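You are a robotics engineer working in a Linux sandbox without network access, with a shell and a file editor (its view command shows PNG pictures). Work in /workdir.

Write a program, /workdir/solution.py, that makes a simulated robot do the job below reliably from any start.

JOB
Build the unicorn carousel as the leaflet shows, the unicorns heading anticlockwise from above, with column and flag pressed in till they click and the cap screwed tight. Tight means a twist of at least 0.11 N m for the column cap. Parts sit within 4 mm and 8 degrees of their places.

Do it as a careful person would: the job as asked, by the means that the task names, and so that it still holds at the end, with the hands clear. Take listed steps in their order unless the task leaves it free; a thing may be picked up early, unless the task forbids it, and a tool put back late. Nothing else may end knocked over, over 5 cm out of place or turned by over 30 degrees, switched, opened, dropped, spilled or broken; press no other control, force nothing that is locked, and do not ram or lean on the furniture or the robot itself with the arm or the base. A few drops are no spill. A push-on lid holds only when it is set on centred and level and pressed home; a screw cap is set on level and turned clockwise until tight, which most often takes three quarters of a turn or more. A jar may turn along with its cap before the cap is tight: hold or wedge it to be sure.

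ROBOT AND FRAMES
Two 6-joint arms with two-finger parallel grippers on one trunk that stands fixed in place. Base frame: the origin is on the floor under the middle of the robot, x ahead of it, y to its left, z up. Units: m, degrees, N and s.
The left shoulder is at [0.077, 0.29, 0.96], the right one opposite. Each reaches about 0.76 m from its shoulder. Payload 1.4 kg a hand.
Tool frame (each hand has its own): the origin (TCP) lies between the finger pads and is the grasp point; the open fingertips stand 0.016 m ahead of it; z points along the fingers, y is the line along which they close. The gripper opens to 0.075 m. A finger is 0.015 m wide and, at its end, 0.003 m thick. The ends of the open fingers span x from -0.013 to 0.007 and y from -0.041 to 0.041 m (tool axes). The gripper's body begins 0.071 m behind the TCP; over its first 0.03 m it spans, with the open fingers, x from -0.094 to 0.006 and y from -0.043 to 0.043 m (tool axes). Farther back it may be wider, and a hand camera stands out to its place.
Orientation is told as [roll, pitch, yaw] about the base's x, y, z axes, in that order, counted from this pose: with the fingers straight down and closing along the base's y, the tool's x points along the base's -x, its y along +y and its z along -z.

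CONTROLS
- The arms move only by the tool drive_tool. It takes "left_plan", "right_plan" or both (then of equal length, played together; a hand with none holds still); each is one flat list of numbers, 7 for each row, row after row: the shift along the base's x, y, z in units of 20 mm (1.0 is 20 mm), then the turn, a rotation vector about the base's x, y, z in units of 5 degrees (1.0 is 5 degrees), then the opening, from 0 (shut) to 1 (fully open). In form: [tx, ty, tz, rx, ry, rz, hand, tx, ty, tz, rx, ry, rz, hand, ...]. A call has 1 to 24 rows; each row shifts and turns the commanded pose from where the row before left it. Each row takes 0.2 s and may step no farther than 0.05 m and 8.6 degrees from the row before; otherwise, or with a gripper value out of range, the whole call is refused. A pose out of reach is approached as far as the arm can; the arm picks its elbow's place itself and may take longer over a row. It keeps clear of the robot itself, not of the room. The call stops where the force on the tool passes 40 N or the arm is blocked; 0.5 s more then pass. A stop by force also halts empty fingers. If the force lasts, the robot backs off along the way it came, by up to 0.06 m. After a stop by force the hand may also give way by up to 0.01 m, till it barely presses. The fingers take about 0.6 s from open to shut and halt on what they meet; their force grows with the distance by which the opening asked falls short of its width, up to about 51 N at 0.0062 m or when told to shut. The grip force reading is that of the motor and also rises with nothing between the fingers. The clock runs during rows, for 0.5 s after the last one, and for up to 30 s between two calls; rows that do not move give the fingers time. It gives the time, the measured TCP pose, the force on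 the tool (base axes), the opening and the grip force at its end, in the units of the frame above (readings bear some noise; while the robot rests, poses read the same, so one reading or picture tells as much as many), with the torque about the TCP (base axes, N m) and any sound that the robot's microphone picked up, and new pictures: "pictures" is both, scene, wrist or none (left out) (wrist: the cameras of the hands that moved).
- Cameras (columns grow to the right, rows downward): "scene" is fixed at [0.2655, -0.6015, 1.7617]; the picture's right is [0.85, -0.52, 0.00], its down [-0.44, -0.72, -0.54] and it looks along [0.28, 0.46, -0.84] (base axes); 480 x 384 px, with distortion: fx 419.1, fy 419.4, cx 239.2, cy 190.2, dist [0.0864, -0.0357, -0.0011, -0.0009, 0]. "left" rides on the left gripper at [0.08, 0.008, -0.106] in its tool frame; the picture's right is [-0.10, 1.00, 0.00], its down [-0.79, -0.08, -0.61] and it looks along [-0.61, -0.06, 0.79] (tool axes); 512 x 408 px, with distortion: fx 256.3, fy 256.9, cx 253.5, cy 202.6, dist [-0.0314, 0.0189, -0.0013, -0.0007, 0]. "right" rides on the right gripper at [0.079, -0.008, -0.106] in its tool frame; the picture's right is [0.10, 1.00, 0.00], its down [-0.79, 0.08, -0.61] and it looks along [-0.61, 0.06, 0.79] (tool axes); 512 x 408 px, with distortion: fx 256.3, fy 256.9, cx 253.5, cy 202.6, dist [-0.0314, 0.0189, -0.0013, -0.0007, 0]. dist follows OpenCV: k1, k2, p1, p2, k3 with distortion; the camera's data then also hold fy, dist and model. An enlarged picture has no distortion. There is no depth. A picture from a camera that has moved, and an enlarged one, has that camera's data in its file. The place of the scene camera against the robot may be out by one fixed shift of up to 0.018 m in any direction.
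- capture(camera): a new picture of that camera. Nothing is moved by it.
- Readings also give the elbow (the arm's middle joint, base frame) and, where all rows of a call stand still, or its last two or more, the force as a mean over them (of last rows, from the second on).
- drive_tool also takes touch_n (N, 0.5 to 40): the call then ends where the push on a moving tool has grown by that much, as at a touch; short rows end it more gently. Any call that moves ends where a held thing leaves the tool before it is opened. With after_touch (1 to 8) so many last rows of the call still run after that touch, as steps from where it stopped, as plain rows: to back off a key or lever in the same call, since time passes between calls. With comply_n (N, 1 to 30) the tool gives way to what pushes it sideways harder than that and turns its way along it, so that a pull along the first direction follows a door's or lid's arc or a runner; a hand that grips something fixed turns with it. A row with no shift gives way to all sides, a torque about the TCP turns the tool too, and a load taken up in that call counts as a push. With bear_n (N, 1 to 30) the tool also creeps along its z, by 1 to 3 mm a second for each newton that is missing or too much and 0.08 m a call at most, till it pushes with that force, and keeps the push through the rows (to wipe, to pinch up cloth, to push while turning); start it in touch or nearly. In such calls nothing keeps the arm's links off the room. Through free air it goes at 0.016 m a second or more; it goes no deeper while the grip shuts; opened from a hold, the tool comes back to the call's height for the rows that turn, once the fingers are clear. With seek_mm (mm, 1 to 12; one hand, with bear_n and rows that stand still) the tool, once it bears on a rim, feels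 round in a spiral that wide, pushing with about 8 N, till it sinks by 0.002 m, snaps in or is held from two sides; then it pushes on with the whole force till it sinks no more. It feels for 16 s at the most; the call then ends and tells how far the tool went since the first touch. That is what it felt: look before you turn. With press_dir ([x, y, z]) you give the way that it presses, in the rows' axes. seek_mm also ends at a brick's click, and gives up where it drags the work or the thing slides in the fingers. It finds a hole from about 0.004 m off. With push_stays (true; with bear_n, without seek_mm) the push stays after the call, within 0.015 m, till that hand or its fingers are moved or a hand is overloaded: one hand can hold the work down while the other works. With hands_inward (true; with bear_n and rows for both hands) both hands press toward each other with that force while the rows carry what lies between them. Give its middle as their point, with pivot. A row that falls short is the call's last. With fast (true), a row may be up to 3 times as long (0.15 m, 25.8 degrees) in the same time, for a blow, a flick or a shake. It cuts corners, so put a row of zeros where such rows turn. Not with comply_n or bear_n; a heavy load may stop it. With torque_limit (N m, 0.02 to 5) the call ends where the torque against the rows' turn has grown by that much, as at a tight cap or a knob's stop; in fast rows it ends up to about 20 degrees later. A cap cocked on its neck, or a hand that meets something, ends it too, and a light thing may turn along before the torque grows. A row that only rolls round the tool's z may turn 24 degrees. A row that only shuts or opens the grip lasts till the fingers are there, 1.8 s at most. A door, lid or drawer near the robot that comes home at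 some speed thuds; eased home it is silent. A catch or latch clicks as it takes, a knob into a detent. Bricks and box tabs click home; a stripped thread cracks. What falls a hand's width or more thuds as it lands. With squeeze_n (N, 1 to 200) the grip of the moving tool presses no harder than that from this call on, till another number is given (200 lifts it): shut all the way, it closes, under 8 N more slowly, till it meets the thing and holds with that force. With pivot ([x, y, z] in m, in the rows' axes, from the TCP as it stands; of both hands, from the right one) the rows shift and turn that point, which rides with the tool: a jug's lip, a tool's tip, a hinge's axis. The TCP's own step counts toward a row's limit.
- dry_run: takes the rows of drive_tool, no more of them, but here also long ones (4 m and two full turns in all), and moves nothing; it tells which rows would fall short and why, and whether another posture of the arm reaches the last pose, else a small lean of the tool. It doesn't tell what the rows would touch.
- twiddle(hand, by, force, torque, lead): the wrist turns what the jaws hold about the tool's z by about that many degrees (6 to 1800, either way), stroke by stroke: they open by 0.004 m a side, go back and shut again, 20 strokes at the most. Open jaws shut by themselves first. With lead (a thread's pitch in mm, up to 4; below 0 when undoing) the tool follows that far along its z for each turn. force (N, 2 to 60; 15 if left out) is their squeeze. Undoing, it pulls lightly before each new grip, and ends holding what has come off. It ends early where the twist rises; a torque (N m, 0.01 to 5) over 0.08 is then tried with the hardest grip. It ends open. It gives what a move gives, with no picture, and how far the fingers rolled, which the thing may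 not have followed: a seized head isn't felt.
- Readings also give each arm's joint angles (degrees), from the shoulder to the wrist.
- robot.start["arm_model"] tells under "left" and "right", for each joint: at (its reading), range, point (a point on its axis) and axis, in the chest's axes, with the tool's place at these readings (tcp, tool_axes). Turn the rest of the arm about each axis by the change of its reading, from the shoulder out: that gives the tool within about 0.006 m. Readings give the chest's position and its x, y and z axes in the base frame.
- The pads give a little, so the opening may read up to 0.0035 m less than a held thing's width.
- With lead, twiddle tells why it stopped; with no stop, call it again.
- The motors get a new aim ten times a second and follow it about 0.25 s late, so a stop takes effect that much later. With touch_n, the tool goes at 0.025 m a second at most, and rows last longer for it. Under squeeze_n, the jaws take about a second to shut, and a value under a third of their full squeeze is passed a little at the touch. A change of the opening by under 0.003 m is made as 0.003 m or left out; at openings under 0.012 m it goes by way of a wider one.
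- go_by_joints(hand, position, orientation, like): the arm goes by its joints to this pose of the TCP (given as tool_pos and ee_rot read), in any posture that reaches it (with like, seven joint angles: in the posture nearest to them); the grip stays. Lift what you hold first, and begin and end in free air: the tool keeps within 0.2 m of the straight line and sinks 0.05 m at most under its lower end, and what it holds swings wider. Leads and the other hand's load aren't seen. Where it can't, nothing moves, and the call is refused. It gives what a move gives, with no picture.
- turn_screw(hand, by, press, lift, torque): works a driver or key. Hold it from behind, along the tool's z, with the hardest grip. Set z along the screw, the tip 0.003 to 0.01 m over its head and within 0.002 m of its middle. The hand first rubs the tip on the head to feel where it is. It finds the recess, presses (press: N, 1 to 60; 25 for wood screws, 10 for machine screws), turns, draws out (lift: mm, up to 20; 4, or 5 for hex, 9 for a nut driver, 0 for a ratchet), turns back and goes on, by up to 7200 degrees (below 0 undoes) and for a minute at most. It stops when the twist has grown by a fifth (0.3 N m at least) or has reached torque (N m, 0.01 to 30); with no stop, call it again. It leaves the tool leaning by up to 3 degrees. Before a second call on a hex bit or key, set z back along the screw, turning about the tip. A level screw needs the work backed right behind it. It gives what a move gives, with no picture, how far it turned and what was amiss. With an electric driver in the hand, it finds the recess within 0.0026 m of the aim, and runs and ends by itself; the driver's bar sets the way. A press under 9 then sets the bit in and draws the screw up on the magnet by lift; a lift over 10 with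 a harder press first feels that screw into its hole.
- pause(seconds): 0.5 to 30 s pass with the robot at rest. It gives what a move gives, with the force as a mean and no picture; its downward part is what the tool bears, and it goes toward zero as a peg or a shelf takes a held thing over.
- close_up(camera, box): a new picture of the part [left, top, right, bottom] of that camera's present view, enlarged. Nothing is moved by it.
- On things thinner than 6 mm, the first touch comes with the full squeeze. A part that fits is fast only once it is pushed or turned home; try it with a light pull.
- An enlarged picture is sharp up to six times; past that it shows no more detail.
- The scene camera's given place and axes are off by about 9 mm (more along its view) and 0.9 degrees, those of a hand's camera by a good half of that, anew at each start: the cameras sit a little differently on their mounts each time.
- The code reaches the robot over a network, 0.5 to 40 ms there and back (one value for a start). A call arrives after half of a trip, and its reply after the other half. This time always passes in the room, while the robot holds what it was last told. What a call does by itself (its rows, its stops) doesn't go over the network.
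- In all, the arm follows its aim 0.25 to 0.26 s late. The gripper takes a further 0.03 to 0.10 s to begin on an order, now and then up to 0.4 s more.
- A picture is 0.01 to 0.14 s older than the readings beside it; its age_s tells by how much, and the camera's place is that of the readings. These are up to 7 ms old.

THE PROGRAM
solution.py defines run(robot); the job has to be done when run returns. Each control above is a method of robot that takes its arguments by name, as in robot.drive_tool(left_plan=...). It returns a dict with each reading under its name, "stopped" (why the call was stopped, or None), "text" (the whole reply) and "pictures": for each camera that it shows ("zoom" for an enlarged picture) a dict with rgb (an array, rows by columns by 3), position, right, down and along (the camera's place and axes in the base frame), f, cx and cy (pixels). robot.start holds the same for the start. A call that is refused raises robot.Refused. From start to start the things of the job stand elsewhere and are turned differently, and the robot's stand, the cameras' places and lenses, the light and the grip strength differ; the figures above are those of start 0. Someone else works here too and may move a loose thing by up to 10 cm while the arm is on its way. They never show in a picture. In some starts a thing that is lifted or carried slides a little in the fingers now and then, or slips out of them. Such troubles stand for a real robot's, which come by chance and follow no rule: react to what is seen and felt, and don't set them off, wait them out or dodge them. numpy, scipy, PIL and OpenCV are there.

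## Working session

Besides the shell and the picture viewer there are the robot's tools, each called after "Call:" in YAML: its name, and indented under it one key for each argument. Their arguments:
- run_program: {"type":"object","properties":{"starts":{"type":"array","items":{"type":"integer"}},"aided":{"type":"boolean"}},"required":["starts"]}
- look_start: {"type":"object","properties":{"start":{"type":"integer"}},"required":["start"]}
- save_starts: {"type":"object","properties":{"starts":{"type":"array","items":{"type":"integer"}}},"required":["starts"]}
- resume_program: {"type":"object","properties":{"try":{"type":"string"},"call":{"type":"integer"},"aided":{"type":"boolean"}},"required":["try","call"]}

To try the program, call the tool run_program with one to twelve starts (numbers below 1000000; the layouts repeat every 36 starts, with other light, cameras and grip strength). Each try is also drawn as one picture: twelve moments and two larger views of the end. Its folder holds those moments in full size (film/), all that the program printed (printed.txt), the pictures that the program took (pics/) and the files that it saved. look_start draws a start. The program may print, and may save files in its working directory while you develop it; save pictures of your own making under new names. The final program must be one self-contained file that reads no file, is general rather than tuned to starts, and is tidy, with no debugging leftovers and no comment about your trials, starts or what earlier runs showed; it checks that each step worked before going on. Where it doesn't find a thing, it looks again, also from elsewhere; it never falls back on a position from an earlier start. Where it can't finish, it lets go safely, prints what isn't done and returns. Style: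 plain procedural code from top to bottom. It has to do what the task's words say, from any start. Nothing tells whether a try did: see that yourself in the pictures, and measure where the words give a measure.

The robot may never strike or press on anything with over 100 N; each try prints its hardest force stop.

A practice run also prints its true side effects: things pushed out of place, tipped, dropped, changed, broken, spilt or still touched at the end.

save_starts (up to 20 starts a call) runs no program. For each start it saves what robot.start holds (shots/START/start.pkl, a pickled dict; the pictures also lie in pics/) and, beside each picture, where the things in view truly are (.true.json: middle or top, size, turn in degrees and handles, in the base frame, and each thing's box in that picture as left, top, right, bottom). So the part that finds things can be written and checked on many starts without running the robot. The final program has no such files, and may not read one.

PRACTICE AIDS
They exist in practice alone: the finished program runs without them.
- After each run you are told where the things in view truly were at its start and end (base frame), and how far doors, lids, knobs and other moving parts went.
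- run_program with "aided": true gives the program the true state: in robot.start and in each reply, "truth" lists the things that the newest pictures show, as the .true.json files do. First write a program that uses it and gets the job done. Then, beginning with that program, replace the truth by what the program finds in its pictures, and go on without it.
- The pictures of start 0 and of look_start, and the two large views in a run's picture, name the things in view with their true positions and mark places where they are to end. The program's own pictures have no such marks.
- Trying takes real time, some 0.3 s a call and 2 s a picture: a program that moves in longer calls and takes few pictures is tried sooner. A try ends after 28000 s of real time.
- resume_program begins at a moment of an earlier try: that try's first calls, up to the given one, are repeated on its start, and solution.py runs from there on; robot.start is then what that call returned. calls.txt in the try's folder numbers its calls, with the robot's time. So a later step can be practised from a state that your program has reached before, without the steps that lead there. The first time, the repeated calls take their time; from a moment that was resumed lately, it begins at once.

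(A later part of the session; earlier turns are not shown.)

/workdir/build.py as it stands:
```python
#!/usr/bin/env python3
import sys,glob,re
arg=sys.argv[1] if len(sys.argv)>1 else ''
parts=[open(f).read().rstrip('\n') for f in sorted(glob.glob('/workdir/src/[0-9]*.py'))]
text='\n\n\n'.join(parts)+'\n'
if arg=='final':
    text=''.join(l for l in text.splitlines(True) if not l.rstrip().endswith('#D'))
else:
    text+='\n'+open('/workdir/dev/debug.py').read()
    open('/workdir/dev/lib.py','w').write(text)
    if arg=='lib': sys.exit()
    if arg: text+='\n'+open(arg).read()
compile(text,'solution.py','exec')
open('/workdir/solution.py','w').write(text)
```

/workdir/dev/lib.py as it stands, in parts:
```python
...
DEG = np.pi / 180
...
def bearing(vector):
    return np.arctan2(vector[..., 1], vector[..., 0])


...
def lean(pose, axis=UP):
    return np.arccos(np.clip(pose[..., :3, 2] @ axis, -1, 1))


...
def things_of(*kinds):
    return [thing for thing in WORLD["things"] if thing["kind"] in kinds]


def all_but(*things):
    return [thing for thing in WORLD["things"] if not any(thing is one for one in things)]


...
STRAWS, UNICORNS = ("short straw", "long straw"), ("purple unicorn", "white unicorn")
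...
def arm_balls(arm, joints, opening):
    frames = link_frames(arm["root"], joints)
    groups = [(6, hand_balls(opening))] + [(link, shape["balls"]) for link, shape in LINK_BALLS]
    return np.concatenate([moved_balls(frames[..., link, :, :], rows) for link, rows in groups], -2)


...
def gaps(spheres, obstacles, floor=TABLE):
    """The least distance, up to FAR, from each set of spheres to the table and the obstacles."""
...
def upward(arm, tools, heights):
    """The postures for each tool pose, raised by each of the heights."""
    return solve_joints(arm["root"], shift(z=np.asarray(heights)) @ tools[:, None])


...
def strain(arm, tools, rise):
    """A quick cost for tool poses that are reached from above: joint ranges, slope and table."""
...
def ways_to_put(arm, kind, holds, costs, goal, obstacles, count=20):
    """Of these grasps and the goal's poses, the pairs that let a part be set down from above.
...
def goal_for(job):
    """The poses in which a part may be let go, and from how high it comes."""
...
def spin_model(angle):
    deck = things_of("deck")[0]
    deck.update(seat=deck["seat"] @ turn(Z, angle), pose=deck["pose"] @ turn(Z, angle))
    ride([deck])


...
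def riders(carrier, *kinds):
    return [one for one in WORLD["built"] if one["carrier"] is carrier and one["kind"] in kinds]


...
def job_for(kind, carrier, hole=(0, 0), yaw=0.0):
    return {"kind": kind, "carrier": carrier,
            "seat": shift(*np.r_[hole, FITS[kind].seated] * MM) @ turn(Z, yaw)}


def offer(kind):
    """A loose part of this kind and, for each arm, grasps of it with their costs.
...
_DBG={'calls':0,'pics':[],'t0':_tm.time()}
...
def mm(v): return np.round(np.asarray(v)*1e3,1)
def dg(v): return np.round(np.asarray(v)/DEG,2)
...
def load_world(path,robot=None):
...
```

View /tmp/a.png

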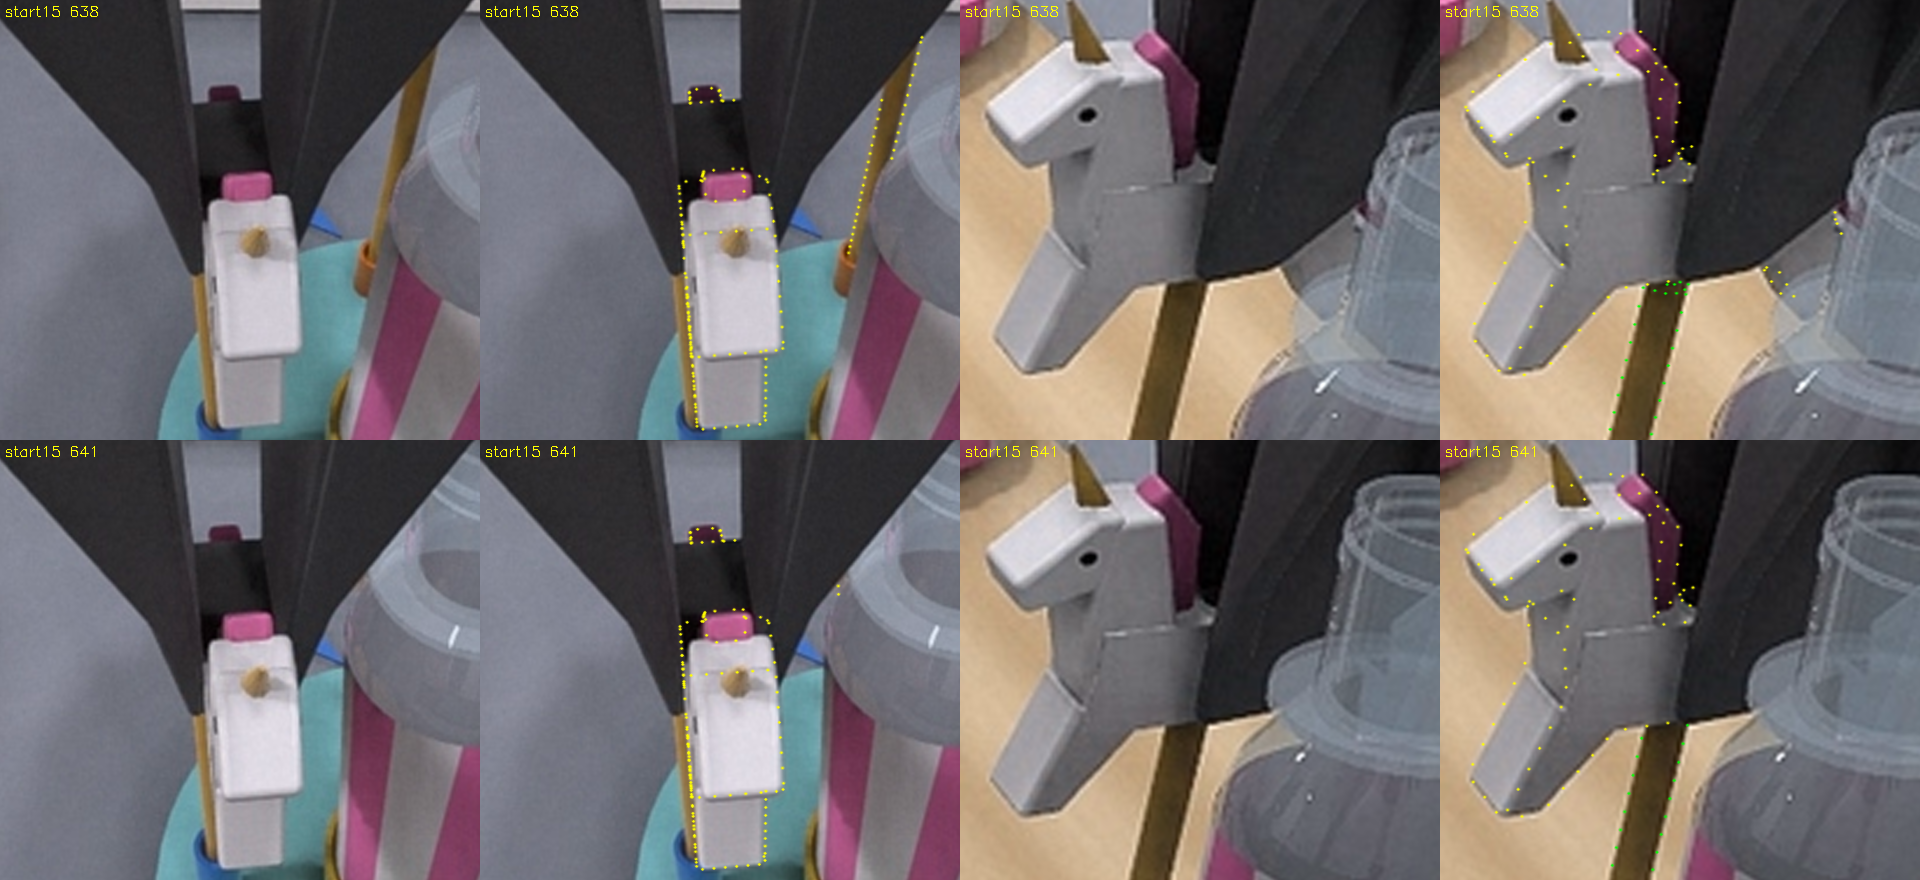

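```bash
cd /workdir && ./lg 069_start18 'axle|poles|spin found|settled|gap|width|squashed' 150 975 1130 | head -70; echo; ./lg 069_start2 'axle|poles|spin found|settled|gap|width|squashed' 150 865 1040 | head -70
```

```text
[975|1967] plunge -3.0 [ 0.    0.27  0.   -0.13  0.08  0.  ] [-3.1  -0.8   2.6  -0.02  0.1   0.01]
[977|1967] look white unicorn [0.7 0.6] [136  85] [ 0.1 -0.2  0. ][ 0.25 -0.57 -0.38]
[977|1967] in hand 0.63 -> 0.63 [0. 0. 0.][0. 0. 0.]
[977|1967] engage [-0.13  0.65 -1.87] aimed [-0.5 -0.1] landed [-0.4  0.5]
[978|1971] lower 0.0 5.1 [3.3 0.5 5. ][ 0.35 -0.98  0.17] [-0.3   0.8   3.7  -0.09  0.03 -0.05]
[980|1971] look white unicorn [0.7  0.63] [129  91] [ 0.3  0.6 -0.2][-0.13  0.29 -0.04]
[980|1971] in hand 0.64 -> 0.64 [0. 0. 0.][0. 0. 0.]
[980|1971] engage [-0.14  0.89 -2.61]
[981|1976] lower 0.0 -1.1 [-2.2  1.4 -0.9][-0.01  0.16  0.2 ] [ 0.   -1.9   2.5   0.02  0.05  0.02]
[983|1976] look white unicorn [0.89 0.72] [122  67] [ 0.8 -0.7 -0.3][-1.53 -1.28 -0.14]
[983|1976] thread [ 0.23  1.58 -1.73]
[986|1980] look white unicorn [0.84 0.74] [123  69] [0.1 0.  0.2][ 0.14 -0.22  0.1 ]
[986|1980] thread [-0.16 -0.36 -0.99]
[990|1985] look white unicorn [0.91 0.84] [130  80] [ 0.5 -0.3 -1.1][-0.37 -0.42 -1.51]
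[990|1985] ON share 0.84 colours 0.70 of 0.74 [ 0.5 -0.3 -1.1][-0.37 -0.42 -1.51]
[990|1985] saved w14
[990|1985] choose purple unicorn inf 0.0
[990|1985] PUT purple unicorn real 1780
[990|1985] plan purple unicorn left 8.7
[994|1998] take purple unicorn left share 0.76 colours 0.80 [0.7 0.2 1.5][0.01 0.05 0.02]
[1008|2034] recognise purple unicorn share 0.69 colours 0.72 [344.3 192.3 778.2] lean 1.1 moved 3.0
[1008|2034] plan purple unicorn left 6.3
[1012|2048] take purple unicorn left share 0.69 colours 0.81 [-0.1  0.1 -0.2][ 1.32  0.95 -1.44]
[1030|2096] recognise purple unicorn share 0.78 colours 0.86 [447.2 156.  778. ] lean 0.6 moved 2.4
[1030|2096] plan purple unicorn left 6.3
[1033|2104] take purple unicorn left share 0.78 colours 0.73 [-1.4  1.1  0.6][ 0.71  1.01 -0.06]
[1048|2143] recognise purple unicorn share 0.37 colours 0.42 [439.3 161.5 785.4] lean 12.4 moved 96.2
[1061|2176] recognise purple unicorn share 0.71 colours 0.91 [447.9 157.9 777.8] lean 0.3 moved 1.6
[1061|2176] plan purple unicorn left 6.3
[1064|2186] take purple unicorn left share 0.73 colours 0.75 [-3.   0.5  0.7][-0.37  1.43 -0.06]
[1068|2195] MISHAP the hand is not holding the purple unicorn properly
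[1081|2230] recognise purple unicorn share 0.64 colours 0.86 [449.3 154.7 778.2] lean 0.7 moved 5.8
[1081|2230] choose purple unicorn inf 0.0
[1081|2230] plan purple unicorn left 6.3
[1084|2241] take purple unicorn left share 0.75 colours 0.62 [-0.9  0.7 -0. ][-0.57  0.34  0.13]
[1100|2277] recognise purple unicorn share 0.75 colours 0.88 [464.7 138.9 778.7] lean 0.4 moved 1.7
[1100|2277] plan purple unicorn left 6.3
[1103|2287] take purple unicorn left share 0.66 colours 0.50 [-3.1 -0.   0.8][-0.37  1.38  0.09]
[1121|2332] recognise purple unicorn share 0.69 colours 0.79 [412.2  26.3 768.6] lean 0.8 moved 2.7
[1121|2332] plan purple unicorn left 6.3
[1125|2344] take purple unicorn left share 0.71 colours 0.90 [-0.3 -0.1  0. ][-0.57 -0.04 -0.35]

[866|1661] look purple unicorn [0.82 0.61] [ 89 114] [ 0.2 -0.1 -0.4][ 0.29 -0.12 -0.17]
[866|1661] aim 1 [-0.4  0.1  0.7][ 0.08  0.08 -2.53]
[867|1664] plunge -3.3 [ 0.    0.34  0.02  0.54 -0.    0.  ] [-5.3   2.5  -0.3  -0.03 -0.06  0.  ]
[869|1664] look purple unicorn [0.8  0.68] [ 90 112] [-0.   0.1  0.1][ 0.02 -0.13 -0.  ]
[869|1664] engage [ 1.36 -0.11 -2.75] aimed [0.5 0.1] landed [-1.3  0.3]
[870|1668] lower 0.0 -0.4 [-3.2 -2.3 -0.2][ 0.01  0.19 -0.01] [-0.7  -0.9   2.5   0.04  0.08  0.04]
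[872|1668] look purple unicorn [0.76 0.72] [95 93] [-0.2  0.2 -0.5][ 0.39 -0.   -0.19]
[872|1668] thread [ 1.35  3.   -0.49]
[876|1674] look purple unicorn [0.73 0.71] [ 93 101] [ 0.1 -0.1  0.3][ 0.03  0.04 -0.17]
[876|1674] thread [ 0.44 -0.03  0.82]
[880|1679] look purple unicorn [0.67 0.76] [ 24 120] [-0.   0.4 -0.7][ 1.2  -0.79 -0.08]
[880|1679] ON share 0.69 colours 0.85 of 0.85 [-0.   0.4 -0.7][ 1.2  -0.79 -0.08]
[880|1679] saved w14
[880|1679] choose white unicorn inf 0.0
[880|1679] PUT white unicorn real 1389
[880|1679] plan white unicorn left 6.3
[885|1697] take white unicorn left share 0.62 colours 0.71 [ 0.4 -0.6  1.1][-0.03 -0.36  0.54]
[898|1728] recognise white unicorn share 0.74 colours 0.96 [434.2 249.8 779.3] lean 0.3 moved 1.2
[898|1728] plan white unicorn left 6.3
[901|1738] take white unicorn left share 0.70 colours 0.67 [-1.3 -0.6  0.8][0.2  1.61 0.99]
[918|1776] recognise white unicorn share 0.68 colours 0.92 [455.5 276.1 779.3] lean 0.9 moved 5.2
[918|1776] plan white unicorn left 6.3
[922|1789] take white unicorn left share 0.61 colours 0.39 [-1.3 -0.2  0.4][ 0.17  1.27 -0.39]
[938|1828] recognise white unicorn share 0.73 colours 0.93 [527.5 179.4 779. ] lean 1.1 moved 2.0
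[938|1828] plan white unicorn left 6.3
[941|1838] take white unicorn left share 0.65 colours 0.64 [ 1.4 -0.4 -0.3][ 0.58 -0.63 -0.61]
[959|1883] recognise white unicorn share 0.68 colours 0.94 [498.7 214.3 777.7] lean 0.6 moved 2.7
[959|1883] plan white unicorn left 6.3
[962|1894] take white unicorn left share 0.67 colours 0.50 [-0.9  1.8  0.7][-1.04  1.35  0.84]
[980|1942] recognise white unicorn share 0.65 colours 0.79 [356.7  19.9 768.4] lean 1.4 moved 5.8
[980|1942] MISHAP the white unicorn cannot be taken
[992|1976] recognise white unicorn share 0.68 colours 0.53 [356.7  19.6 768.7] lean 0.1 moved 2.1
[992|1976] choose white unicorn inf 0.0
[992|1976] plan white unicorn left 6.3
[995|1987] take white unicorn left share 0.58 colours 0.62 [0.6 1.6 0.8][ 1.59 -1.07  0.93]
[1014|2035] recognise white unicorn share 0.16 colours -1.00 [490.8 191.4 784.7] lean 2.8 moved 5.4
[1026|2064] recognise white unicorn share 0.71 colours 0.81 [364.2  18.5 769.8] lean 1.8 moved 5.5
[1026|2064] plan white unicorn right 6.3
[1031|2083] take white unicorn right share 0.71 colours 0.42 [ 1.7 -4.   0.2][-1.75  0.95  0.32]
```

```bash
cd /workdir && cat src/85_turning* | head -150; cat src/87_headings*
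```

```text
# ------------------------------------------------------------------------ turning about the axis

STEP = 5 * DEG
LEAD = 3.2 * MM / (2 * np.pi)                 # the cap's way down for each radian
TWIST, ENOUGH = 0.165, 0.14                   # N m aimed at and accepted; 0.11 is asked
FELT = 0.05                                   # N m that stand out from the readings' noise


def arcs(arm, point, opening, obstacles, wanted):
    """The best run of tool poses, STEP apart and anticlockwise, in which the fingertips grip an
    upright axis at a point; gives its cost, too."""
    headings = bearing(point - arm["root"][:3, 3]) + np.arange(-30, 31) * STEP
    best = (np.inf, None)
    for tilt in np.arange(0, 71, 10) * DEG:
        tools = (shift(*point) @ hand_pose(headings, np.full(len(headings), tilt))
                 @ shift(-3 * MM, 0, -7 * MM))
        joints = solve_joints(arm["root"], tools)
        costs = awkwardness(joints)
        good = np.isfinite(costs)
        costs[good] += crowding(arm, joints[good], opening, obstacles)
        for length in range(3, min(int(abs(wanted) / STEP) + 2, 37)):
            runs = np.lib.stride_tricks.sliding_window_view(costs, length + 1).max(1)
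            cost = runs.min() + 0.6 * np.ceil(abs(wanted) / STEP / length - 0.01)
            if cost < best[0]:
                best = (cost, tools[runs.argmin():][:length + 1])
    return best


def stroke(arm, tools):
    """Turn what stands between the jaws along a run of tool poses; gives by how much."""
    set_jaws(arm, 0)
    if not 0.02 < arm["width"] < 0.035:
        raise Trouble("the hand is not holding the column's top")
    start = tool_now(arm)
    follow(arm, solve_joints(arm["root"], tools[1:]), 0.011, learn=False)
    angle = difference(tool_now(arm), start)[5]
    say("stroke", arm["side"], dg(angle), mm(arm["width"]), md(difference(tool_now(arm), tools[-1])))  #D
    return angle


def spin_deck(angle):
    """Turn the deck, with all that is on it, by the column's neck or by the cap on that."""
    column, capped = things_of("column")[0], things_of("cap")[0]["placed"]
    neck, opening = carry(column["pose"], (158 if capped else 146) * MM * UP), 0.043
    options = [(*arcs(arm, neck, opening, WORLD["things"], angle), arm) for arm in WORLD["arms"]]
    _, tools, arm = min(options, key=lambda option: option[0])
    if tools is None:
        raise Trouble("the deck cannot be turned")
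    tools = tools[::int(np.sign(angle))]
    park(other(arm))
    approach(arm, tools[0], opening, 8)
    glide(arm, tools[0])
    while True:
        run = tools[:round(abs(angle) / STEP) + 1]
        settle(arm, run[0], np.zeros(3), ROUGH, 2)
        turned = stroke(arm, run)
        spin_model(turned)
        angle -= turned
        set_jaws(arm, opening)
        if abs(angle) < 2 * STEP:
            break
        follow(arm, solve_joints(arm["root"], run[::-1][1:]), 0.02)
    draw_back(arm, WORLD["things"])


def rim_grips(arm):
    """Tool poses in which the fingertips pinch the deck's rim from above and below; best first."""
    around, skew, dip = RANDOM.uniform((0, -25, 10), (360, 25, 25), (4000, 3)).T * DEG
    tools = (things_of("deck")[0]["pose"] @ turn(Z, around) @ shift(75 * MM, 0, 7.5 * MM)
             @ turn(Z, np.pi + skew) @ turn(Y, np.pi / 2 + dip)
             @ turn(Z, RANDOM.choice([-90, 90], len(dip)) * DEG)
             @ shift(-1.5 * MM, 0, (7.5 * np.sin(dip) - 9) * MM))
    joints = solve_joints(arm["root"], tools)
    costs = awkwardness(joints) + 2 * dip + abs(skew)
    good = cheapest(costs, 600)
    costs = costs[good] + crowding(arm, joints[good], 0.028, WORLD["things"])
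    return [(costs[i], tools[good[i]]) for i in cheapest(costs, 12)]


def plan_screwing(point, chance):
    """The arm that is to turn the cap, its strokes, and the pose in which the other one holds.

    Chance has a say in the choice, so that a plan that has failed is not simply repeated.
    """
    best = (np.inf, None, None, None)
    for holder, bias in zip(WORLD["arms"], RANDOM.uniform(0, chance, 2)):
        for cost, tool in rim_grips(holder):
            busy = arm_things(holder, solve_joints(holder["root"], tool))
            more, tools = arcs(other(holder), point, 0.044, WORLD["things"] + [
                {**one, "kind": "arm"} for one in busy], 2 * np.pi)
            cost += more + bias + RANDOM.uniform(0, chance)
            if cost < best[0] and way_out(holder, tool, 0.028, WORLD["things"]) is not None:
                best = (cost, other(holder), tools, tool)
    if best[1] is None:
        raise Trouble("the cap cannot be reached for screwing")
    say("screwing", best[1]["side"], f"{best[0]:.1f}", len(best[2]), dg(np.arccos(-best[2][0, 2, 2])))  #D
    return best[1:]


def moment_about(arm, point, count):
    """The mean of some readings of the moment about the upright through a point of the tool."""
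    wrenches = [arm["wrench"]]
    for _ in range(count - 1):
        take_readings(WORLD["robot"].pause(seconds=0.5))
        _DBG["calls"] += 1  #D
        wrenches.append(arm["wrench"])
    wrench = np.mean(wrenches, 0)
    return wrench[5] - np.cross(tool_now(arm)[:3, :3] @ point, wrench[:3])[2]


def sight(arm, part, neighbour):
    """Fit two parts of the carousel in this hand's picture alone, so in its arm's own frame."""
    pictures, relative = [snap(arm, middle_of(part), 0.09)], inv(part["pose"]) @ neighbour["pose"]
    looked(pictures, arm, part, neighbour, 0)  #D
    beliefs = [near(part, 3, 0.7), near(neighbour, (0.5, 0.5, 1.5), 0.7, relative, part)]
    fit(pictures, [([part], 8 * MM)], beliefs)
    fit(pictures, [([part, neighbour], 0)], beliefs)
    say("sight", arm["side"], f"{share_of([part]):.2f} {share_of([neighbour]):.2f}", part["points"], neighbour["points"], md(difference(part["pose"], beliefs[0][2])), mm((inv(neighbour["pose"]) @ part["pose"])[:3, 3]))  #D
    if share_of([part]) < 0.45:
        raise Trouble(f"the {part['kind']} is not where it was")


def pinch_rim(arm, hold):
    """Pinch the deck's rim, anew if it has crept away; hold is counted from the deck's middle."""
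    base, deck = carousel()[0], things_of("deck")[0]
    sight(arm, deck, base)
    tool = shift(*deck["pose"][:3, 3]) @ hold
    base["pose"] = base["home"] = shift(*base["pose"][:2, 3], TABLE)
    ride()
    error = difference(tool @ shift(z=12 * MM), tool_now(arm) @ shift(z=12 * MM))
    say("pinch", md(error), mm(arm["width"]))  #D
    if arm["opening"] or norm(error[:2]) > 2.5 * MM:
        set_jaws(arm, 0.028)
        glide(arm, tool)
        settle(arm, tool, 12 * MM * UP, gauge_for((1, 1, 0.6), 2), 4)
        set_jaws(arm, 0)
    if not 0.01 < arm["width"] < 0.02:
        raise Trouble("the hand is not holding the deck's rim")


def find_cap(arm):
    """Where this hand is to take the cap; also notes how far down that has been screwed."""
    canopy, cap = things_of("canopy")[0], things_of("cap")[0]
    sight(arm, cap, canopy)
    point = carry(cap["pose"], 9.5 * MM * UP)
    height = carry(canopy["seat"] @ inv(canopy["pose"]), cap["pose"][:3, 3])[2]
    cap["seat"][2, 3] = np.clip(height, 149 * MM, 156 * MM)
    ride()
    say("cap at", mm(height))  #D
    return point
# ---------------------------------------------------------------------- the unicorns' headings

def view_unicorns():
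    """Look under the canopy with both hands and find how far each unicorn is turned on its pole."""
    unicorns, centre = things_of(*UNICORNS), carry(carousel()[0]["pose"], 0.085 * UP)
    points, pictures = np.vstack([carry(one["pose"], COAT * MM) for one in unicorns]), []
    for arm in WORLD["arms"]:
        park(other(arm))
        postures = viewpoints(arm, centre, 0.09, (0.22, 0.4), (0, 22))
        pictures += [snap(arm, centre, 0.1)
                     for _ in tour(arm, postures, points, things_of("column", "canopy"), 2, 0.3)]
    looked(pictures, arm, None, None, 90)  #D
    for span in (90, 6):
        study(pictures, None, None, span)
    for unicorn in unicorns:
        find_heading(pictures, unicorn)


def find_heading(pictures, unicorn):
    """Fit a unicorn from each of the headings at which its outline lies best on the edges."""
    place, scores = unicorn["carrier"]["pose"] @ shift(*unicorn["seat"][:3, 3]), []
    poses = place @ turn(Z, np.arange(-64, 65, 4) * DEG)
    for unicorn["pose"] in poses:
        edges = []
        for picture in pictures:
            _, spots, normals = drawn(picture, unicorn)
            x, y = np.round(spots).astype(int).T + SLIDE
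            edges.extend(edge_maps(picture)[directions(normals), y, x])
        scores.append(sum(edges) / (len(edges) + 20))
    share = refine(unicorn, pictures, poses[np.argsort(scores)[-3:]], 1.5 * MM, (0.7, (2, 2, 5)))
    say("heading", unicorn["kind"], f"share {share:.2f}", unicorn["points"], md(difference(unicorn["pose"], place)))  #D
    if share > 0.5:
        yaw = bearing((inv(place) @ unicorn["pose"])[:3, 0])
        unicorn["seat"] = shift(*unicorn["seat"][:3, 3]) @ turn(Z, yaw)
    ride()


def plan_nudge(unicorn, count=3000):
    """A cost, an arm and a pose in the frame of the unicorn's pole, in which the shut fingertips
    have pushed its head or its tail, whichever stands out, back in line."""
    yaw, fingers = bearing(unicorn["seat"][:3, 0]), hand_balls(0.0)[:2 * len(FINGER)]
    skew, dip, roll = RANDOM.uniform((-35, 0, -112), (35, 35, 112), (count, 3)).T * DEG
    holds = (shift(-np.sign(yaw) * 17 * MM * np.cos(yaw), 0, unicorn["seat"][2, 3] + 24 * MM)
             @ hand_pose(np.pi / 2 + skew, np.pi / 2 - dip) @ turn(Z, roll) @ shift(z=-14 * MM))
    holds[:, 1, 3] -= (carry(holds, fingers[:, :3])[..., 1] + fingers[:, 3]).max(1) + 5.6 * MM
    tools, best = unicorn["carrier"]["pose"] @ holds, (np.inf, None, None)
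    for arm in WORLD["arms"]:
        joints = solve_joints(arm["root"], tools)
        costs = awkwardness(joints) + abs(skew)
        good = cheapest(costs + RANDOM.uniform(0, 1, count), 500)
        others = all_but(unicorn, unicorn["carrier"])
        costs = costs[good] + crowding(arm, joints[good], 0.0, others)
        for i in cheapest(costs, 5):
            if costs[i] < best[0] and way_out(arm, tools[good[i]], 0, WORLD["things"]) is not None:
                best = (costs[i], arm, holds[good[i]])
    return best


def nudge(unicorn, arm, hold):
    pole = unicorn["carrier"]
    park(other(arm))
    approach(arm, pole["pose"] @ hold, 0.0, 10)
    before = unicorn["pose"]
    share = refine(unicorn, [snap(arm, middle_of(unicorn), 0.07)], [before], 5 * MM, (2.5, 1.5))
    say("nudge", arm["side"], f"share {share:.2f}", md(difference(unicorn["pose"], before)))  #D
    tool = shift(*(unicorn["pose"] - before)[:3, 3] * (share > 0.45)) @ pole["pose"] @ hold
    glide(arm, tool, 0.005)
    settle(arm, tool, 14 * MM * UP, gauge_for(0.8, 3), 2)
    say("  nudged", md(difference(tool_now(arm), tool)), arm["wrench"])  #D
    draw_back(arm, WORLD["things"])
    set_jaws(arm, 0.04)


def line_up(unicorn):
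    """Nudge a unicorn back in line or, while the cap is free, spin it to where that can be done."""
    options = []
    for spin in [0] if things_of("crown")[0]["placed"] else np.arange(-150, 181, 30) * DEG:
        spin_model(spin)
        cost, arm, hold = plan_nudge(unicorn)
        options.append((cost + 2 * (abs(spin) > DEG) + abs(spin) / np.pi, spin, arm, hold))
        spin_model(-spin)
    cost, spin, arm, hold = min(options, key=lambda option: option[0])
    say("line up", unicorn["kind"], f"{cost:.1f}", dg(spin), np.array([one[0] for one in options]))  #D
    if arm is None:
        raise Trouble("a unicorn that has turned is out of reach")
    if abs(spin) > DEG:
        spin_deck(spin)
    else:
        nudge(unicorn, arm, hold)


def check_headings():
    """The unicorns sit loosely, so the work on the carousel may have turned some of them."""
    for _ in range(8):
        try:
            view_unicorns()
            unicorn = min(things_of(*UNICORNS), key=lambda one: one["seat"][0, 0])
            if unicorn["seat"][0, 0] > np.cos(5 * DEG):
                return
            line_up(unicorn)
        except Trouble as trouble:
            say("MISHAP", trouble)  #D
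            free_hands()
    if things_of("flag")[0]["placed"]:
        raise Trouble("a unicorn stays out of line")
```

```bash
cd /workdir && ./build.py lib && cat > dev/u3.py <<'EOF'
import sys
from lib import *
from lib import _DBG
import lib
_DBG['draw']=0;_DBG['looks']=0;lib.say=print
for r in sys.argv[1:]:
    load_world(f'/workdir/runs/{r}.pkl')
    poles = sorted(things_of("pole"), key=lambda pole: bearing(pole["seat"][:3, 3]))
    jobs=[job_for(UNICORNS[k % 2], pole) for k, pole in enumerate(poles) if not riders(pole,*UNICORNS)]
    print(r,[ (t['kind'],mm(t['pose'][:3,3]),dg(lean(t['pose']))) for t in things_of('base','pole',*UNICORNS)])
    for job in jobs:
      thing,ways=offer(job['kind'])
      for spin in np.arange(-170,181,34.)*DEG:
        spin_model(spin);out=[]
        for arm,holds,costs in ways:
            goal=goal_for(job)
            tools=goal['poses'][0]@holds
            st=strain(arm,tools,goal['rise'])
            ok=np.isfinite(st)
            f=ways_to_put(arm,job['kind'],holds,costs,goal,all_but(thing))
            j=upward(arm,tools[ok],[0])[:,0]
            blockers={}
            if ok.any():
                sp=arm_balls(arm,j,0.0177)
                for t in all_but(thing):
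                    g=gaps(sp,[t],0)
                    if (g<0).mean()>.2: blockers[t['kind']]=round((g<0).mean(),2)
            out.append(f"{arm['side']} reach {ok.sum()}/{len(ok)} found {len(f)} {f[0][2] if f else 0:.1f} {blockers}")
        print(dg(spin),*out)
        spin_model(-spin)
EOF
./py u3.py 069_start18/w14 069_start2/w14
```

```text
069_start18/w14 [('base', array([ 352.2, -106. ,  740.7]), np.float64(0.04)), ('purple unicorn', array([ 318.4, -150.3,  792.9]), np.float64(0.53)), ('white unicorn', array([307.8, -72. , 813.2]), np.float64(0.65)), ('purple unicorn', array([286.8, 237.6, 747.1]), np.float64(0.08)), ('white unicorn', array([ 397.3, -139.5,  813.4]), np.float64(0.4)), ('pole', array([ 397. , -139.5,  774.9]), np.float64(0.4)), ('pole', array([386.3, -60.9, 775. ]), np.float64(3.19)), ('pole', array([ 318.5, -150.5,  775. ]), np.float64(0.53)), ('pole', array([307.7, -72.4, 774.8]), np.float64(0.65))]
-170.0 left reach 48/630 found 0 0.0 {'stand': np.float64(0.42), 'pole': np.float64(1.0)} right reach 106/400 found 0 0.0 {'stand': np.float64(0.21), 'pole': np.float64(1.0)}
-136.0 left reach 57/630 found 0 0.0 {'white unicorn': np.float64(0.28), 'pole': np.float64(1.0)} right reach 50/400 found 0 0.0 {'pole': np.float64(1.0)}
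-102.0 left reach 0/630 found 0 0.0 {} right reach 52/400 found 0 0.0 {'pole': np.float64(1.0)}
-68.0 left reach 35/630 found 0 0.0 {'pole': np.float64(1.0)} right reach 60/400 found 0 0.0 {'pole': np.float64(1.0)}
-34.0 left reach 51/630 found 0 0.0 {'pole': np.float64(1.0)} right reach 115/400 found 0 0.0 {'pole': np.float64(1.0)}
0.0 left reach 57/630 found 0 0.0 {'pole': np.float64(1.0)} right reach 118/400 found 0 0.0 {'pole': np.float64(1.0)}
34.0 left reach 62/630 found 0 0.0 {'pole': np.float64(1.0)} right reach 70/400 found 0 0.0 {'pole': np.float64(1.0)}
68.0 left reach 78/630 found 0 0.0 {'pole': np.float64(1.0)} right reach 64/400 found 0 0.0 {'stand': np.float64(0.3), 'pole': np.float64(1.0)}
102.0 left reach 212/630 found 0 0.0 {'pole': np.float64(1.0)} right reach 63/400 found 0 0.0 {'pole': np.float64(1.0)}
136.0 left reach 56/630 found 0 0.0 {'pole': np.float64(1.0)} right reach 120/400 found 0 0.0 {'pole': np.float64(1.0)}
170.0 left reach 48/630 found 0 0.0 {'pole': np.float64(1.0)} right reach 131/400 found 0 0.0 {'pole': np.float64(1.0)}
069_start2/w14 [('base', array([507.8, -62.7, 741.9]), np.float64(0.05)), ('purple unicorn', array([ 471.8, -105.9,  792.9]), np.float64(0.12)), ('white unicorn', array([465.5, -27.9, 814.3]), np.float64(1.43)), ('purple unicorn', array([544.1, -20.3, 792.8]), np.float64(0.23)), ('white unicorn', array([383.3, 344.3, 747.6]), np.float64(0.05)), ('pole', array([465.1, -27.1, 775.9]), np.float64(1.43)), ('pole', array([544. , -20.3, 774.9]), np.float64(0.23)), ('pole', array([ 471.8, -105.9,  775. ]), np.float64(0.12)), ('pole', array([550.9, -99.7, 775.1]), np.float64(5.66))]
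-170.0 left reach 0/900 found 0 0.0 {} right reach 46/400 found 0 0.0 {'pole': np.float64(1.0)}
-136.0 left reach 45/900 found 0 0.0 {'pole': np.float64(1.0)} right reach 87/400 found 0 0.0 {'pole': np.float64(1.0)}
-102.0 left reach 45/900 found 0 0.0 {'pole': np.float64(1.0)} right reach 63/400 found 0 0.0 {'pole': np.float64(1.0)}
-68.0 left reach 39/900 found 0 0.0 {'pole': np.float64(1.0)} right reach 57/400 found 0 0.0 {'pole': np.float64(1.0)}
-34.0 left reach 16/900 found 0 0.0 {'pole': np.float64(1.0)} right reach 54/400 found 0 0.0 {'pole': np.float64(1.0)}
0.0 left reach 0/900 found 0 0.0 {} right reach 48/400 found 0 0.0 {'pole': np.float64(1.0)}
34.0 left reach 16/900 found 0 0.0 {'pole': np.float64(1.0)} right reach 49/400 found 0 0.0 {'pole': np.float64(1.0)}
68.0 left reach 144/900 found 0 0.0 {'pole': np.float64(1.0)} right reach 0/400 found 0 0.0 {}
102.0 left reach 227/900 found 0 0.0 {'pole': np.float64(1.0)} right reach 51/400 found 0 0.0 {'pole': np.float64(1.0)}
136.0 left reach 248/900 found 0 0.0 {'pole': np.float64(1.0)} right reach 41/400 found 0 0.0 {'pole': np.float64(1.0)}
170.0 left reach 0/900 found 0 0.0 {} right reach 46/400 found 0 0.0 {'pole': np.float64(1.0)}
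```

```bash
cd /workdir && grep -E "PUT|MISHAP|EVENT|TIPPED|ON share" runs/069_start2/log.txt | cut -c1-150 | sed -n 1,70p
```

```text
[142|346] PUT disc real 176
[181|414] ON share 0.77 colours 0.94 of 0.97 [-0.3 -0.8  2.8][-0.63  0.26  5.64]
[181|414] PUT deck real 223
[218|473] ON share 0.82 colours 0.85 of 0.86 [-0.2  0.3  2.3][ 0.2   0.08 -0.06]
[218|473] PUT column real 265
[292|619] EVENT right ['heard: snap']
[299|627] ON share 0.50 colours 0.37 of 0.29 [-4.1 -4.8 -0.7][ 0.22 -0.26  1.84]
[299|627] PUT pole real 375
[334|695] ON share 0.80 colours 0.98 of 0.98 [-0.2 -0.4  1.1][-0.64  0.61 -1.06]
[334|695] PUT pole real 425
[371|756] ON share 0.88 colours 0.93 of 0.93 [0.7 0.1 1.5][ 0.6   1.04 -1.1 ]
[371|756] PUT pole real 476
[408|820] ON share 0.92 colours 0.86 of 0.91 [ 0.5 -0.4  1.5][-0.28 -0.   -2.33]
[408|820] PUT pole real 531
[477|926] ON share 0.90 colours 0.95 of 0.81 [-1.2 -1.6 -0.4][ 0.13  0.05 -2.17]
[477|926] PUT short straw real 623
[502|977] EVENT left ['heard: thud']
[505|979] ON share 0.71 colours 0.63 of 0.66 [-0.2  0.1  0.2][-0.79 -0.59  0.06]
[505|979] PUT short straw real 667
[541|1045] EVENT right ['heard: thud']
[544|1047] ON share 0.60 colours 0.42 of 0.46 [-0.1  0.1 -0.6][-0.33  0.78  0.  ]
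[544|1047] PUT long straw real 739
[578|1109] ON share 0.76 colours 0.96 of 0.85 [ 0.1 -0.   0.4][-0.07  0.96 -0.03]
[578|1109] PUT long straw real 792
[650|1225] EVENT right ['heard: thud, thud']
[653|1227] ON share 0.26 colours 0.00 of 0.00 [ 1.  -2.7 -7. ][12.2   5.16  0.08]
[653|1227] ON share 0.26 colours 0.00 of 0.00 [ 0.8 -2.7 -6.9][12.27  5.54  0.11]
[653|1227] ON share 0.20 colours 0.00 of 0.00 [ -0.    3.4 114.5][-0.07  1.26  0.04]
[653|1227] TIPPED share 0.38 colours 0.00 [ 2.57 -1.7  -0.88] 24.69
[653|1227] MISHAP the long straw is not in its place
[660|1247] ON share 0.16 colours 0.00 of 0.00 [2.  1.6 1.1][-0.03 -0.13 -0.  ]
[660|1247] ON share 0.19 colours 0.00 of 0.00 [1.9 2.  1.3][ 0.53 -0.11 -0.  ]
[660|1247] ON share 0.33 colours 0.00 of 0.00 [ -3.1   2.1 110.7][ 1.15 -2.57  0.  ]
[660|1247] TIPPED share 0.43 colours 0.00 [  5.24  -9.5  -16.06] 7.8
[675|1297] EVENT right ['heard: thud']
[737|1399] ON share 0.79 colours 0.94 of 0.63 [-2.7 -1.3  1.1][ 0.97 -0.46 -0.7 ]
[737|1399] PUT white unicorn real 1074
[775|1471] ON share 0.65 colours 0.56 of 0.86 [-0.6 -0.3 -0.3][-0.04  0.45  2.86]
[775|1471] PUT purple unicorn real 1159
[831|1569] ON share 0.80 colours 0.76 of 0.72 [ 1.5 -1.5 -0.6][ 0.24 -0.12  2.11]
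[831|1569] PUT purple unicorn real 1276
[880|1679] ON share 0.69 colours 0.85 of 0.85 [-0.   0.4 -0.7][ 1.2  -0.79 -0.08]
[880|1679] PUT white unicorn real 1389
[980|1942] MISHAP the white unicorn cannot be taken
[1058|2152] MISHAP the hand is not holding the fallen unicorn properly
[1076|2200] MISHAP the hand is not holding the fallen unicorn properly
[1099|2268] MISHAP the hand is not holding the fallen unicorn properly
[1121|2327] MISHAP the hand is not holding the fallen unicorn properly
[1143|2386] MISHAP the hand is not holding the fallen unicorn properly
[1163|2441] MISHAP the hand is not holding the fallen unicorn properly
[1185|2503] MISHAP the hand is not holding the fallen unicorn properly
[1205|2558] MISHAP the hand is not holding the fallen unicorn properly
```

```bash
cd /workdir && ./lg 069_start2 'axle|spin found|settled|gap' 150 578 740 | cut -c1-150 | head -120; tail -5 runs/069_start2/printed.txt | cut -c1-1500
```

```text
[578|1109] look long straw [0.85 0.81] [53 54] [ 0.1 -0.   0.4][-0.07  0.96 -0.03]
[578|1109]   poles 0.84[0.7 2.4] 0.88[-0.2  0.2] 0.75[-0.6 -0.6] 0.76[-0.   0.6]
[578|1109] ON share 0.76 colours 0.96 of 0.85 [ 0.1 -0.   0.4][-0.07  0.96 -0.03]
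[578|1109] saved w10
[578|1109] choose long straw 1.0 0.0
[578|1109] PUT long straw real 792
[578|1109] plan long straw right 1.0
[582|1120] take long straw right share 0.84 colours 0.92 [-0.6  2.7 -0.3][-4.4   9.56 -1.14]
[586|1130]   width 10.4 11.3 [ 0.1 -0.3  0.8][-0.16  0.62 -0.2 ]
[589|1140] watch seen 0.92 0.95 across 0.81 [-24.3 320.8  85.9]
[589|1140] right [40.54 27.3  80.58 53.97 44.97 64.29]
[591|1140] look long straw [0.65 0.54] [40 24] [ 1.5 -0.8 -2. ][ 0.17 -3.22  0.01]
[591|1140]   poles 0.84[1.3 2.6] 0.79[-0.3  0.2] 0.80[-0.6 -0.3] 0.83[-0.2  0.4]
[591|1140] aim 0 [  3.5  -1.5 -12.4][ 0.48  2.14 -0.01]
[599|1154] look long straw [0.82 0.5 ] [38 24] [ 0.5 -0.3 -0.4][ 0.27 -0.08 -0.  ]
[599|1154]   poles 0.83[ 2.8 -0.5] 0.85[-0.3  0.4] 0.81[-1.1  0.1] 0.84[-0.2  0.4]
[599|1154] aim 1 [-5.7  1.8  0.2][-1.53 -0.31  0.02]
[606|1164] look long straw [0.71 0.46] [38 24] [ 0.3 -0.3  0.1][0.17 0.07 0.  ]
[606|1164]   poles 0.91[ 2.9 -0.5] 0.81[-0.3  0.2] 0.80[-1.  -0.1] 0.85[-0.2  0.4]
[606|1164] aim 2 [0.4 0.4 1. ][-0.36  0.11  0.01]
[607|1167] plunge -0.7 [ 0.    0.52 -0.32 -0.02 -0.    0.05] [-4.6  -4.7  -1.5   0.08 -0.02  0.06]
[609|1167] look long straw [0.64 0.65] [45 23] [ 0.4 -0.2  0.1][ 1.48 -1.38 -0.  ]
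[609|1167]   poles 0.92[ 1.8 -0.3] 0.79[-0.3  0.3] 0.80[-0.4  0.1] 0.80[-0.3  0.1]
[609|1167] engage [-0.5   0.1   0.06] aimed [-0.4 -0.1] landed [ 0.1 -0.5]
[610|1170] plunge -2.1 [ 0.    0.46 -0.24  0.04  0.02  0.  ] [-5.3  -6.1   0.1   0.02  0.03  0.04]
[612|1170] look long straw [0.58 0.7 ] [45 23] [-0.2  0.3 -0.1][-0.24 -1.8  -0.06]
[612|1170]   poles 0.92[-2.4 -0.2] 0.84[0.  2.7] 0.74[-1.7 -0.4] 0.81[-1.2  0. ]
[612|1170] engage [-1.08  0.04  0.37] aimed [-0.4 -0.1] landed [ 0.4 -1. ]
[615|1173] look long straw [0.54 0.91] [46 23] [ 1.3 -1.1 -0.5][-1.54 -1.59 -0.12]
[615|1173]   poles 0.80[0.6 0.6] 0.79[-0.2  0. ] 0.80[-0.4  0.5] 0.83[ 0.  -0.2]
[615|1173] aim 0 [ 1.5  3.5 -3.8][ 0.44  4.39 -0.07]
[622|1184] look long straw [0.57 0.88] [49 24] [ 0.1 -0.1 -0. ][-0.39 -0.22  0.01]
[622|1184]   poles 0.87[0.5 0.4] 0.76[-0.1 -0.1] 0.76[-0.4  0.4] 0.83[-0.  -0.2]
[622|1184] aim 1 [ 2.4  1.2 -0.8][ 0.85 -0.63  0.  ]
[629|1196] look long straw [0.62 0.91] [48 23] [-0.3  0.4  0.1][-0.25 -0.55 -0.  ]
[629|1196]   poles 0.89[0.4 0.4] 0.81[-0.2 -0.1] 0.73[-1.9  1.8] 0.84[-0.  -0.3]
[629|1196] aim 2 [-2.9 -1.7 -3.7][0.42 0.77 0.  ]
[633|1201] look long straw [0.6  0.87] [48 23] [-0.2  0.2  0.1][-0.42 -0.19 -0.01]
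[633|1201]   poles 0.92[0.5 0.4] 0.86[-0.2  0.1] 0.75[-1.6  1.5] 0.81[-0.2 -0.4]
[633|1201] aim 3 [-0.2 -0.7  0. ][0.53 0.65 0.  ]
[634|1204] plunge -4.6 [ 0.    0.77  0.21  0.47 -0.01  0.12] [-4.7  -4.8  -1.    0.07 -0.02  0.06]
[636|1204] look long straw [0.57 0.96] [49 23] [-0.1 -0.1  0.2][-0.07 -0.51  0.01]
[636|1204]   poles 0.91[ 1.9 -0.1] 0.84[-0.2 -0. ] 0.80[-1.2  1.1] 0.84[-0.1 -0.4]
[636|1204] engage [ 0.96 -0.5  -3.96] aimed [0. 1.] landed [-0.1  1.1]
[637|1208] lower 0.0 24.9 [17.1 -0.6 25.3][-0.31 -4.57 -0.29] [ 1.4   2.1  10.1  -0.01  0.17  0.04]
[639|1208] look long straw [0.67 0.85] [43 13] [-1.3  0.6 -0. ][-1.64  2.07 -0.14]
[639|1208]   poles 0.46[-3.4  5.8] 0.88[-0.4  2.6] 0.71[-2.1 -0.7] 0.82[-2.6  0.2]
[639|1208] thread [ -6.02 -15.65  30.64]
[643|1213] look long straw [0.65 0.74] [46 23] [-2.1  0.9  0.9][-0.71  1.01  0.09]
[643|1213]   poles 0.18[-3.5  6.8] 0.86[-0. -0.] 0.67[-3.1  1.3] 0.79[-0.2 -0.2]
[643|1213] thread [-2.78  9.63 21.82]
[647|1218] look long straw [0.78 0.96] [46 25] [-0.1  0.5  0.2][0.75 0.86 0.04]
[647|1218]   poles 0.61[-0.2 -0.5] 0.83[-0.1  0. ] 0.75[-2.8  1.1] 0.80[-0.1 -0.1]
[647|1218] thread [-1.71 -0.82 25.64]
[650|1225] EVENT right ['heard: thud, thud']
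[653|1227] look long straw [0.24 0.38] [37 29] [ 1.  -2.7 -7. ][12.2   5.16  0.08]
[653|1227]   poles 0.17[ 0.2 -0.5] 0.78[-0.2 -0. ] 0.63[-2.5  0.7] 0.81[-0.1 -0.2]
[653|1227] ON share 0.26 colours 0.00 of 0.00 [ 1.  -2.7 -7. ][12.2   5.16  0.08]
[653|1227] look long straw [0.24 0.38] [37 29] [ 0.8 -2.7 -6.9][12.27  5.54  0.11]
[653|1227]   poles 0.17[ 0.5 -0.4] 0.78[-0.2 -0. ] 0.60[-2.6  1.1] 0.80[-0.  -0.2]
[653|1227] ON share 0.26 colours 0.00 of 0.00 [ 0.8 -2.7 -6.9][12.27  5.54  0.11]
[653|1227] look long straw [0.33 0.09] [63 55] [0.5 2.5 2.5][-0.07  1.26  0.04]
[653|1227]   poles 0.15[ 1.  -0.2] 0.80[-0.2 -0. ] 0.70[-2.3  0.6] 0.78[-0.  -0.2]
[653|1227] ON share 0.20 colours 0.00 of 0.00 [ -0.    3.4 114.5][-0.07  1.26  0.04]
[653|1227] TIPPED share 0.38 colours 0.00 [ 2.57 -1.7  -0.88] 24.69
[653|1227] MISHAP the long straw is not in its place
[660|1247]   poles 0.26[ 0.8 -0.2] 0.80[-0.  -0.4] 0.72[ 1.1 -2.9] 0.72[-0.1 -0.2]
[660|1247] look long straw [0.07 0.31] [40 35] [2.  1.6 1.1][-0.03 -0.13 -0.  ]
[660|1247]   poles 0.25[ 0.7 -0. ] 0.81[-0.  -0.3] 0.71[ 1.  -2.7] 0.71[-0.3 -0.1]
[660|1247] ON share 0.16 colours 0.00 of 0.00 [2.  1.6 1.1][-0.03 -0.13 -0.  ]
[660|1247] look long straw [0.07 0.37] [43 38] [1.9 2.  1.3][ 0.53 -0.11 -0.  ]
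[660|1247]   poles 0.25[0.8 0.1] 0.81[-0.1 -0.3] 0.70[ 1.  -2.7] 0.72[-0.3 -0.1]
[660|1247] ON share 0.19 colours 0.00 of 0.00 [1.9 2.  1.3][ 0.53 -0.11 -0.  ]
[660|1247] look long straw [0.56 0.14] [63 58] [-1.6  3.3 -1.2][ 1.15 -2.57  0.  ]
[660|1247]   poles 0.22[0.2 0.3] 0.81[-0.1 -0.2] 0.71[ 1.  -2.8] 0.72[-0.4 -0.1]
[660|1247] ON share 0.33 colours 0.00 of 0.00 [ -3.1   2.1 110.7][ 1.15 -2.57  0.  ]
[660|1247] TIPPED share 0.43 colours 0.00 [  5.24  -9.5  -16.06] 7.8
[665|1267] recognise long straw share 0.66 colours 0.80 [ 512.5 -150.1  743.6] lean 90.3 moved 86.8
[665|1267] choose long straw 2.7 0.0
[665|1267] plan long straw right 2.5
[668|1277] take long straw right share 0.64 colours 0.94 [-0.2  6.4 -0.3][2.98 9.97 1.02]
[672|1285]   width 10.4 8.1 [-0.9 -0.2 -1.6][0.42 0.42 0.  ]
[675|1297] EVENT right ['heard: thud']
[677|1304] watch seen 0.71 1.00 across 0.81 [ 16.7 246.6 193. ]
[677|1304] right [ 51.76  40.9   96.46  36.49  72.53 -96.93]
[679|1304] look long straw [0.76 0.92] [62 52] [-1.7  0.7 -5. ][ 4.58  7.7  -0.21]
[679|1304]   poles 0.21[0.2 0.9] 0.81[0.2 0.1] 0.80[ 1.2 -3.1] 0.76[-0.3 -0.1]
[679|1304] aim 0 [ 4.5  1.7 -4.3][-4.12 -8.61  0.08]
[687|1319] look long straw [0.76 0.85] [62 54] [-0.5  0.2  0.6][-0.05 -0.15 -0.03]
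[687|1319]   poles 0.19[0.2 1.1] 0.83[0.1 0.1] 0.83[ 1.2 -3.2] 0.78[-0.5 -0.2]
[687|1319] aim 1 [ 5.1  5.1 -3.1][-10.3    8.66   0.24]
[695|1333] look long straw [0.75 0.89] [60 54] [ 0.1 -0.4 -0.5][0.12 0.2  0.04]
[695|1333]   poles 0.17[0.2 1.1] 0.84[ 0.1 -0.1] 0.83[ 1.2 -3.1] 0.78[-0.4 -0.2]
[695|1333] aim 2 [2.7 3.  3.4][-7.38  5.87  0.14]
[702|1345] look long straw [0.74 0.9 ] [61 51] [-0.2 -0.1  0.2][-0.04  0.02  0.  ]
[702|1345]   poles 0.18[0.1 1.3] 0.85[0.2 0.1] 0.83[ 1.2 -3.1] 0.78[-0.4 -0.1]
[702|1345] aim 3 [5.3 5.3 4.9][-5.07  3.38  0.03]
[710|1358] look long straw [0.69 0.89] [62 53] [-0.2 -0.1 -0. ][0.01 0.05 0.01]
[710|1358]   poles 0.14[-0.   1.9] 0.84[0.2 0.1] 0.81[ 1.2 -3.3] 0.80[-0.5 -0.2]
[710|1358] aim 4 [ 3.7  2.  -1.5][-6.02  4.75  0.11]
[717|1369] look long straw [0.74 0.87] [61 55] [ 0.1 -0.2 -0.3][0.15 0.12 0.02]
[717|1369]   poles 0.14[-0.2  2.2] 0.85[0.3 0.2] 0.79[ 1.1 -3.2] 0.79[-0.5 -0.1]
[717|1369] aim 5 [1.  1.8 0.9][-4.81  2.67  0.03]
[718|1372] plunge -4.8 [ 0.    0.82  0.01  0.44 -0.11  0.  ] [-9.1  -2.    2.    0.98 -0.66 -0.16]
[720|1372] look long straw [0.71 0.83] [58 54] [-0.   0.   0.1][-0.02 -0.08 -0.  ]
[720|1372]   poles 0.20[-0.2  2.4] 0.75[ 0.9 -1.5] 0.80[ 1. -3.] 0.79[-0.5  0.2]
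[720|1372] engage [-2.5   0.52 -3.59] aimed [-1.6 -1.1] landed [-2.5 -0.7]
[721|1377] lower 0.0 3.0 [-0.2 -0.3  3.1][ 3.31 -2.79 -0.47] [-6.2   0.4   2.3   0.69 -0.39 -0.09]
[723|1377] look long straw [0.68 0.55] [60 49] [-0.4  0.3  0.8][-0.18 -0.56 -0.04]
[723|1377]   poles 0.12[-0.5  3. ] 0.86[0.1 0.2] 0.77[ 1.3 -3.2] 0.78[-0.6 -0.6]
[723|1377] thread [0.2  1.47 5.04]
[727|1382] look long straw [0.86 0.86] [58 50] [ 0.5  0.  -0.5][0.45 0.09 0.02]
[727|1382]   poles 0.13[-0.7  3.7] 0.82[0.2 0.3] 0.80[ 1.2 -3.1] 0.76[-0.4  0. ]
[727|1382] thread [-2.18 -0.54  5.52]
[731|1387] look long straw [0.82 0.8 ] [55 44] [ 0.4 -0.1 -0.4][ 0.26 -0.08 -0.  ]
[731|1387]   poles 0.13[-0.5  3.6] 0.80[0.2 0.2] 0.80[ 1.3 -2.9] 0.76[-0.2  0. ]
[731|1387] thread [-3.24 -1.43  3.12]
[737|1399] look long straw [0.88 0.87] [59 31] [-2.7 -1.3  1.1][ 0.97 -0.46 -0.7 ]
[737|1399]   poles 0.14[-0.7  3.6] 0.89[-0.1  0.4] 0.80[ 1.4 -2.8] 0.79[ 0.  -0.3]
[737|1399] ON share 0.79 colours 0.94 of 0.63 [-2.7 -1.3  1.1][ 0.97 -0.46 -0.7 ]
Stopped, because the hand is not holding the fallen unicorn properly. Not done: the unicorns, the canopy, the cap, screwing the cap tight, checking the unicorns' headings, the crown, the flag, checking the headings again.
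```

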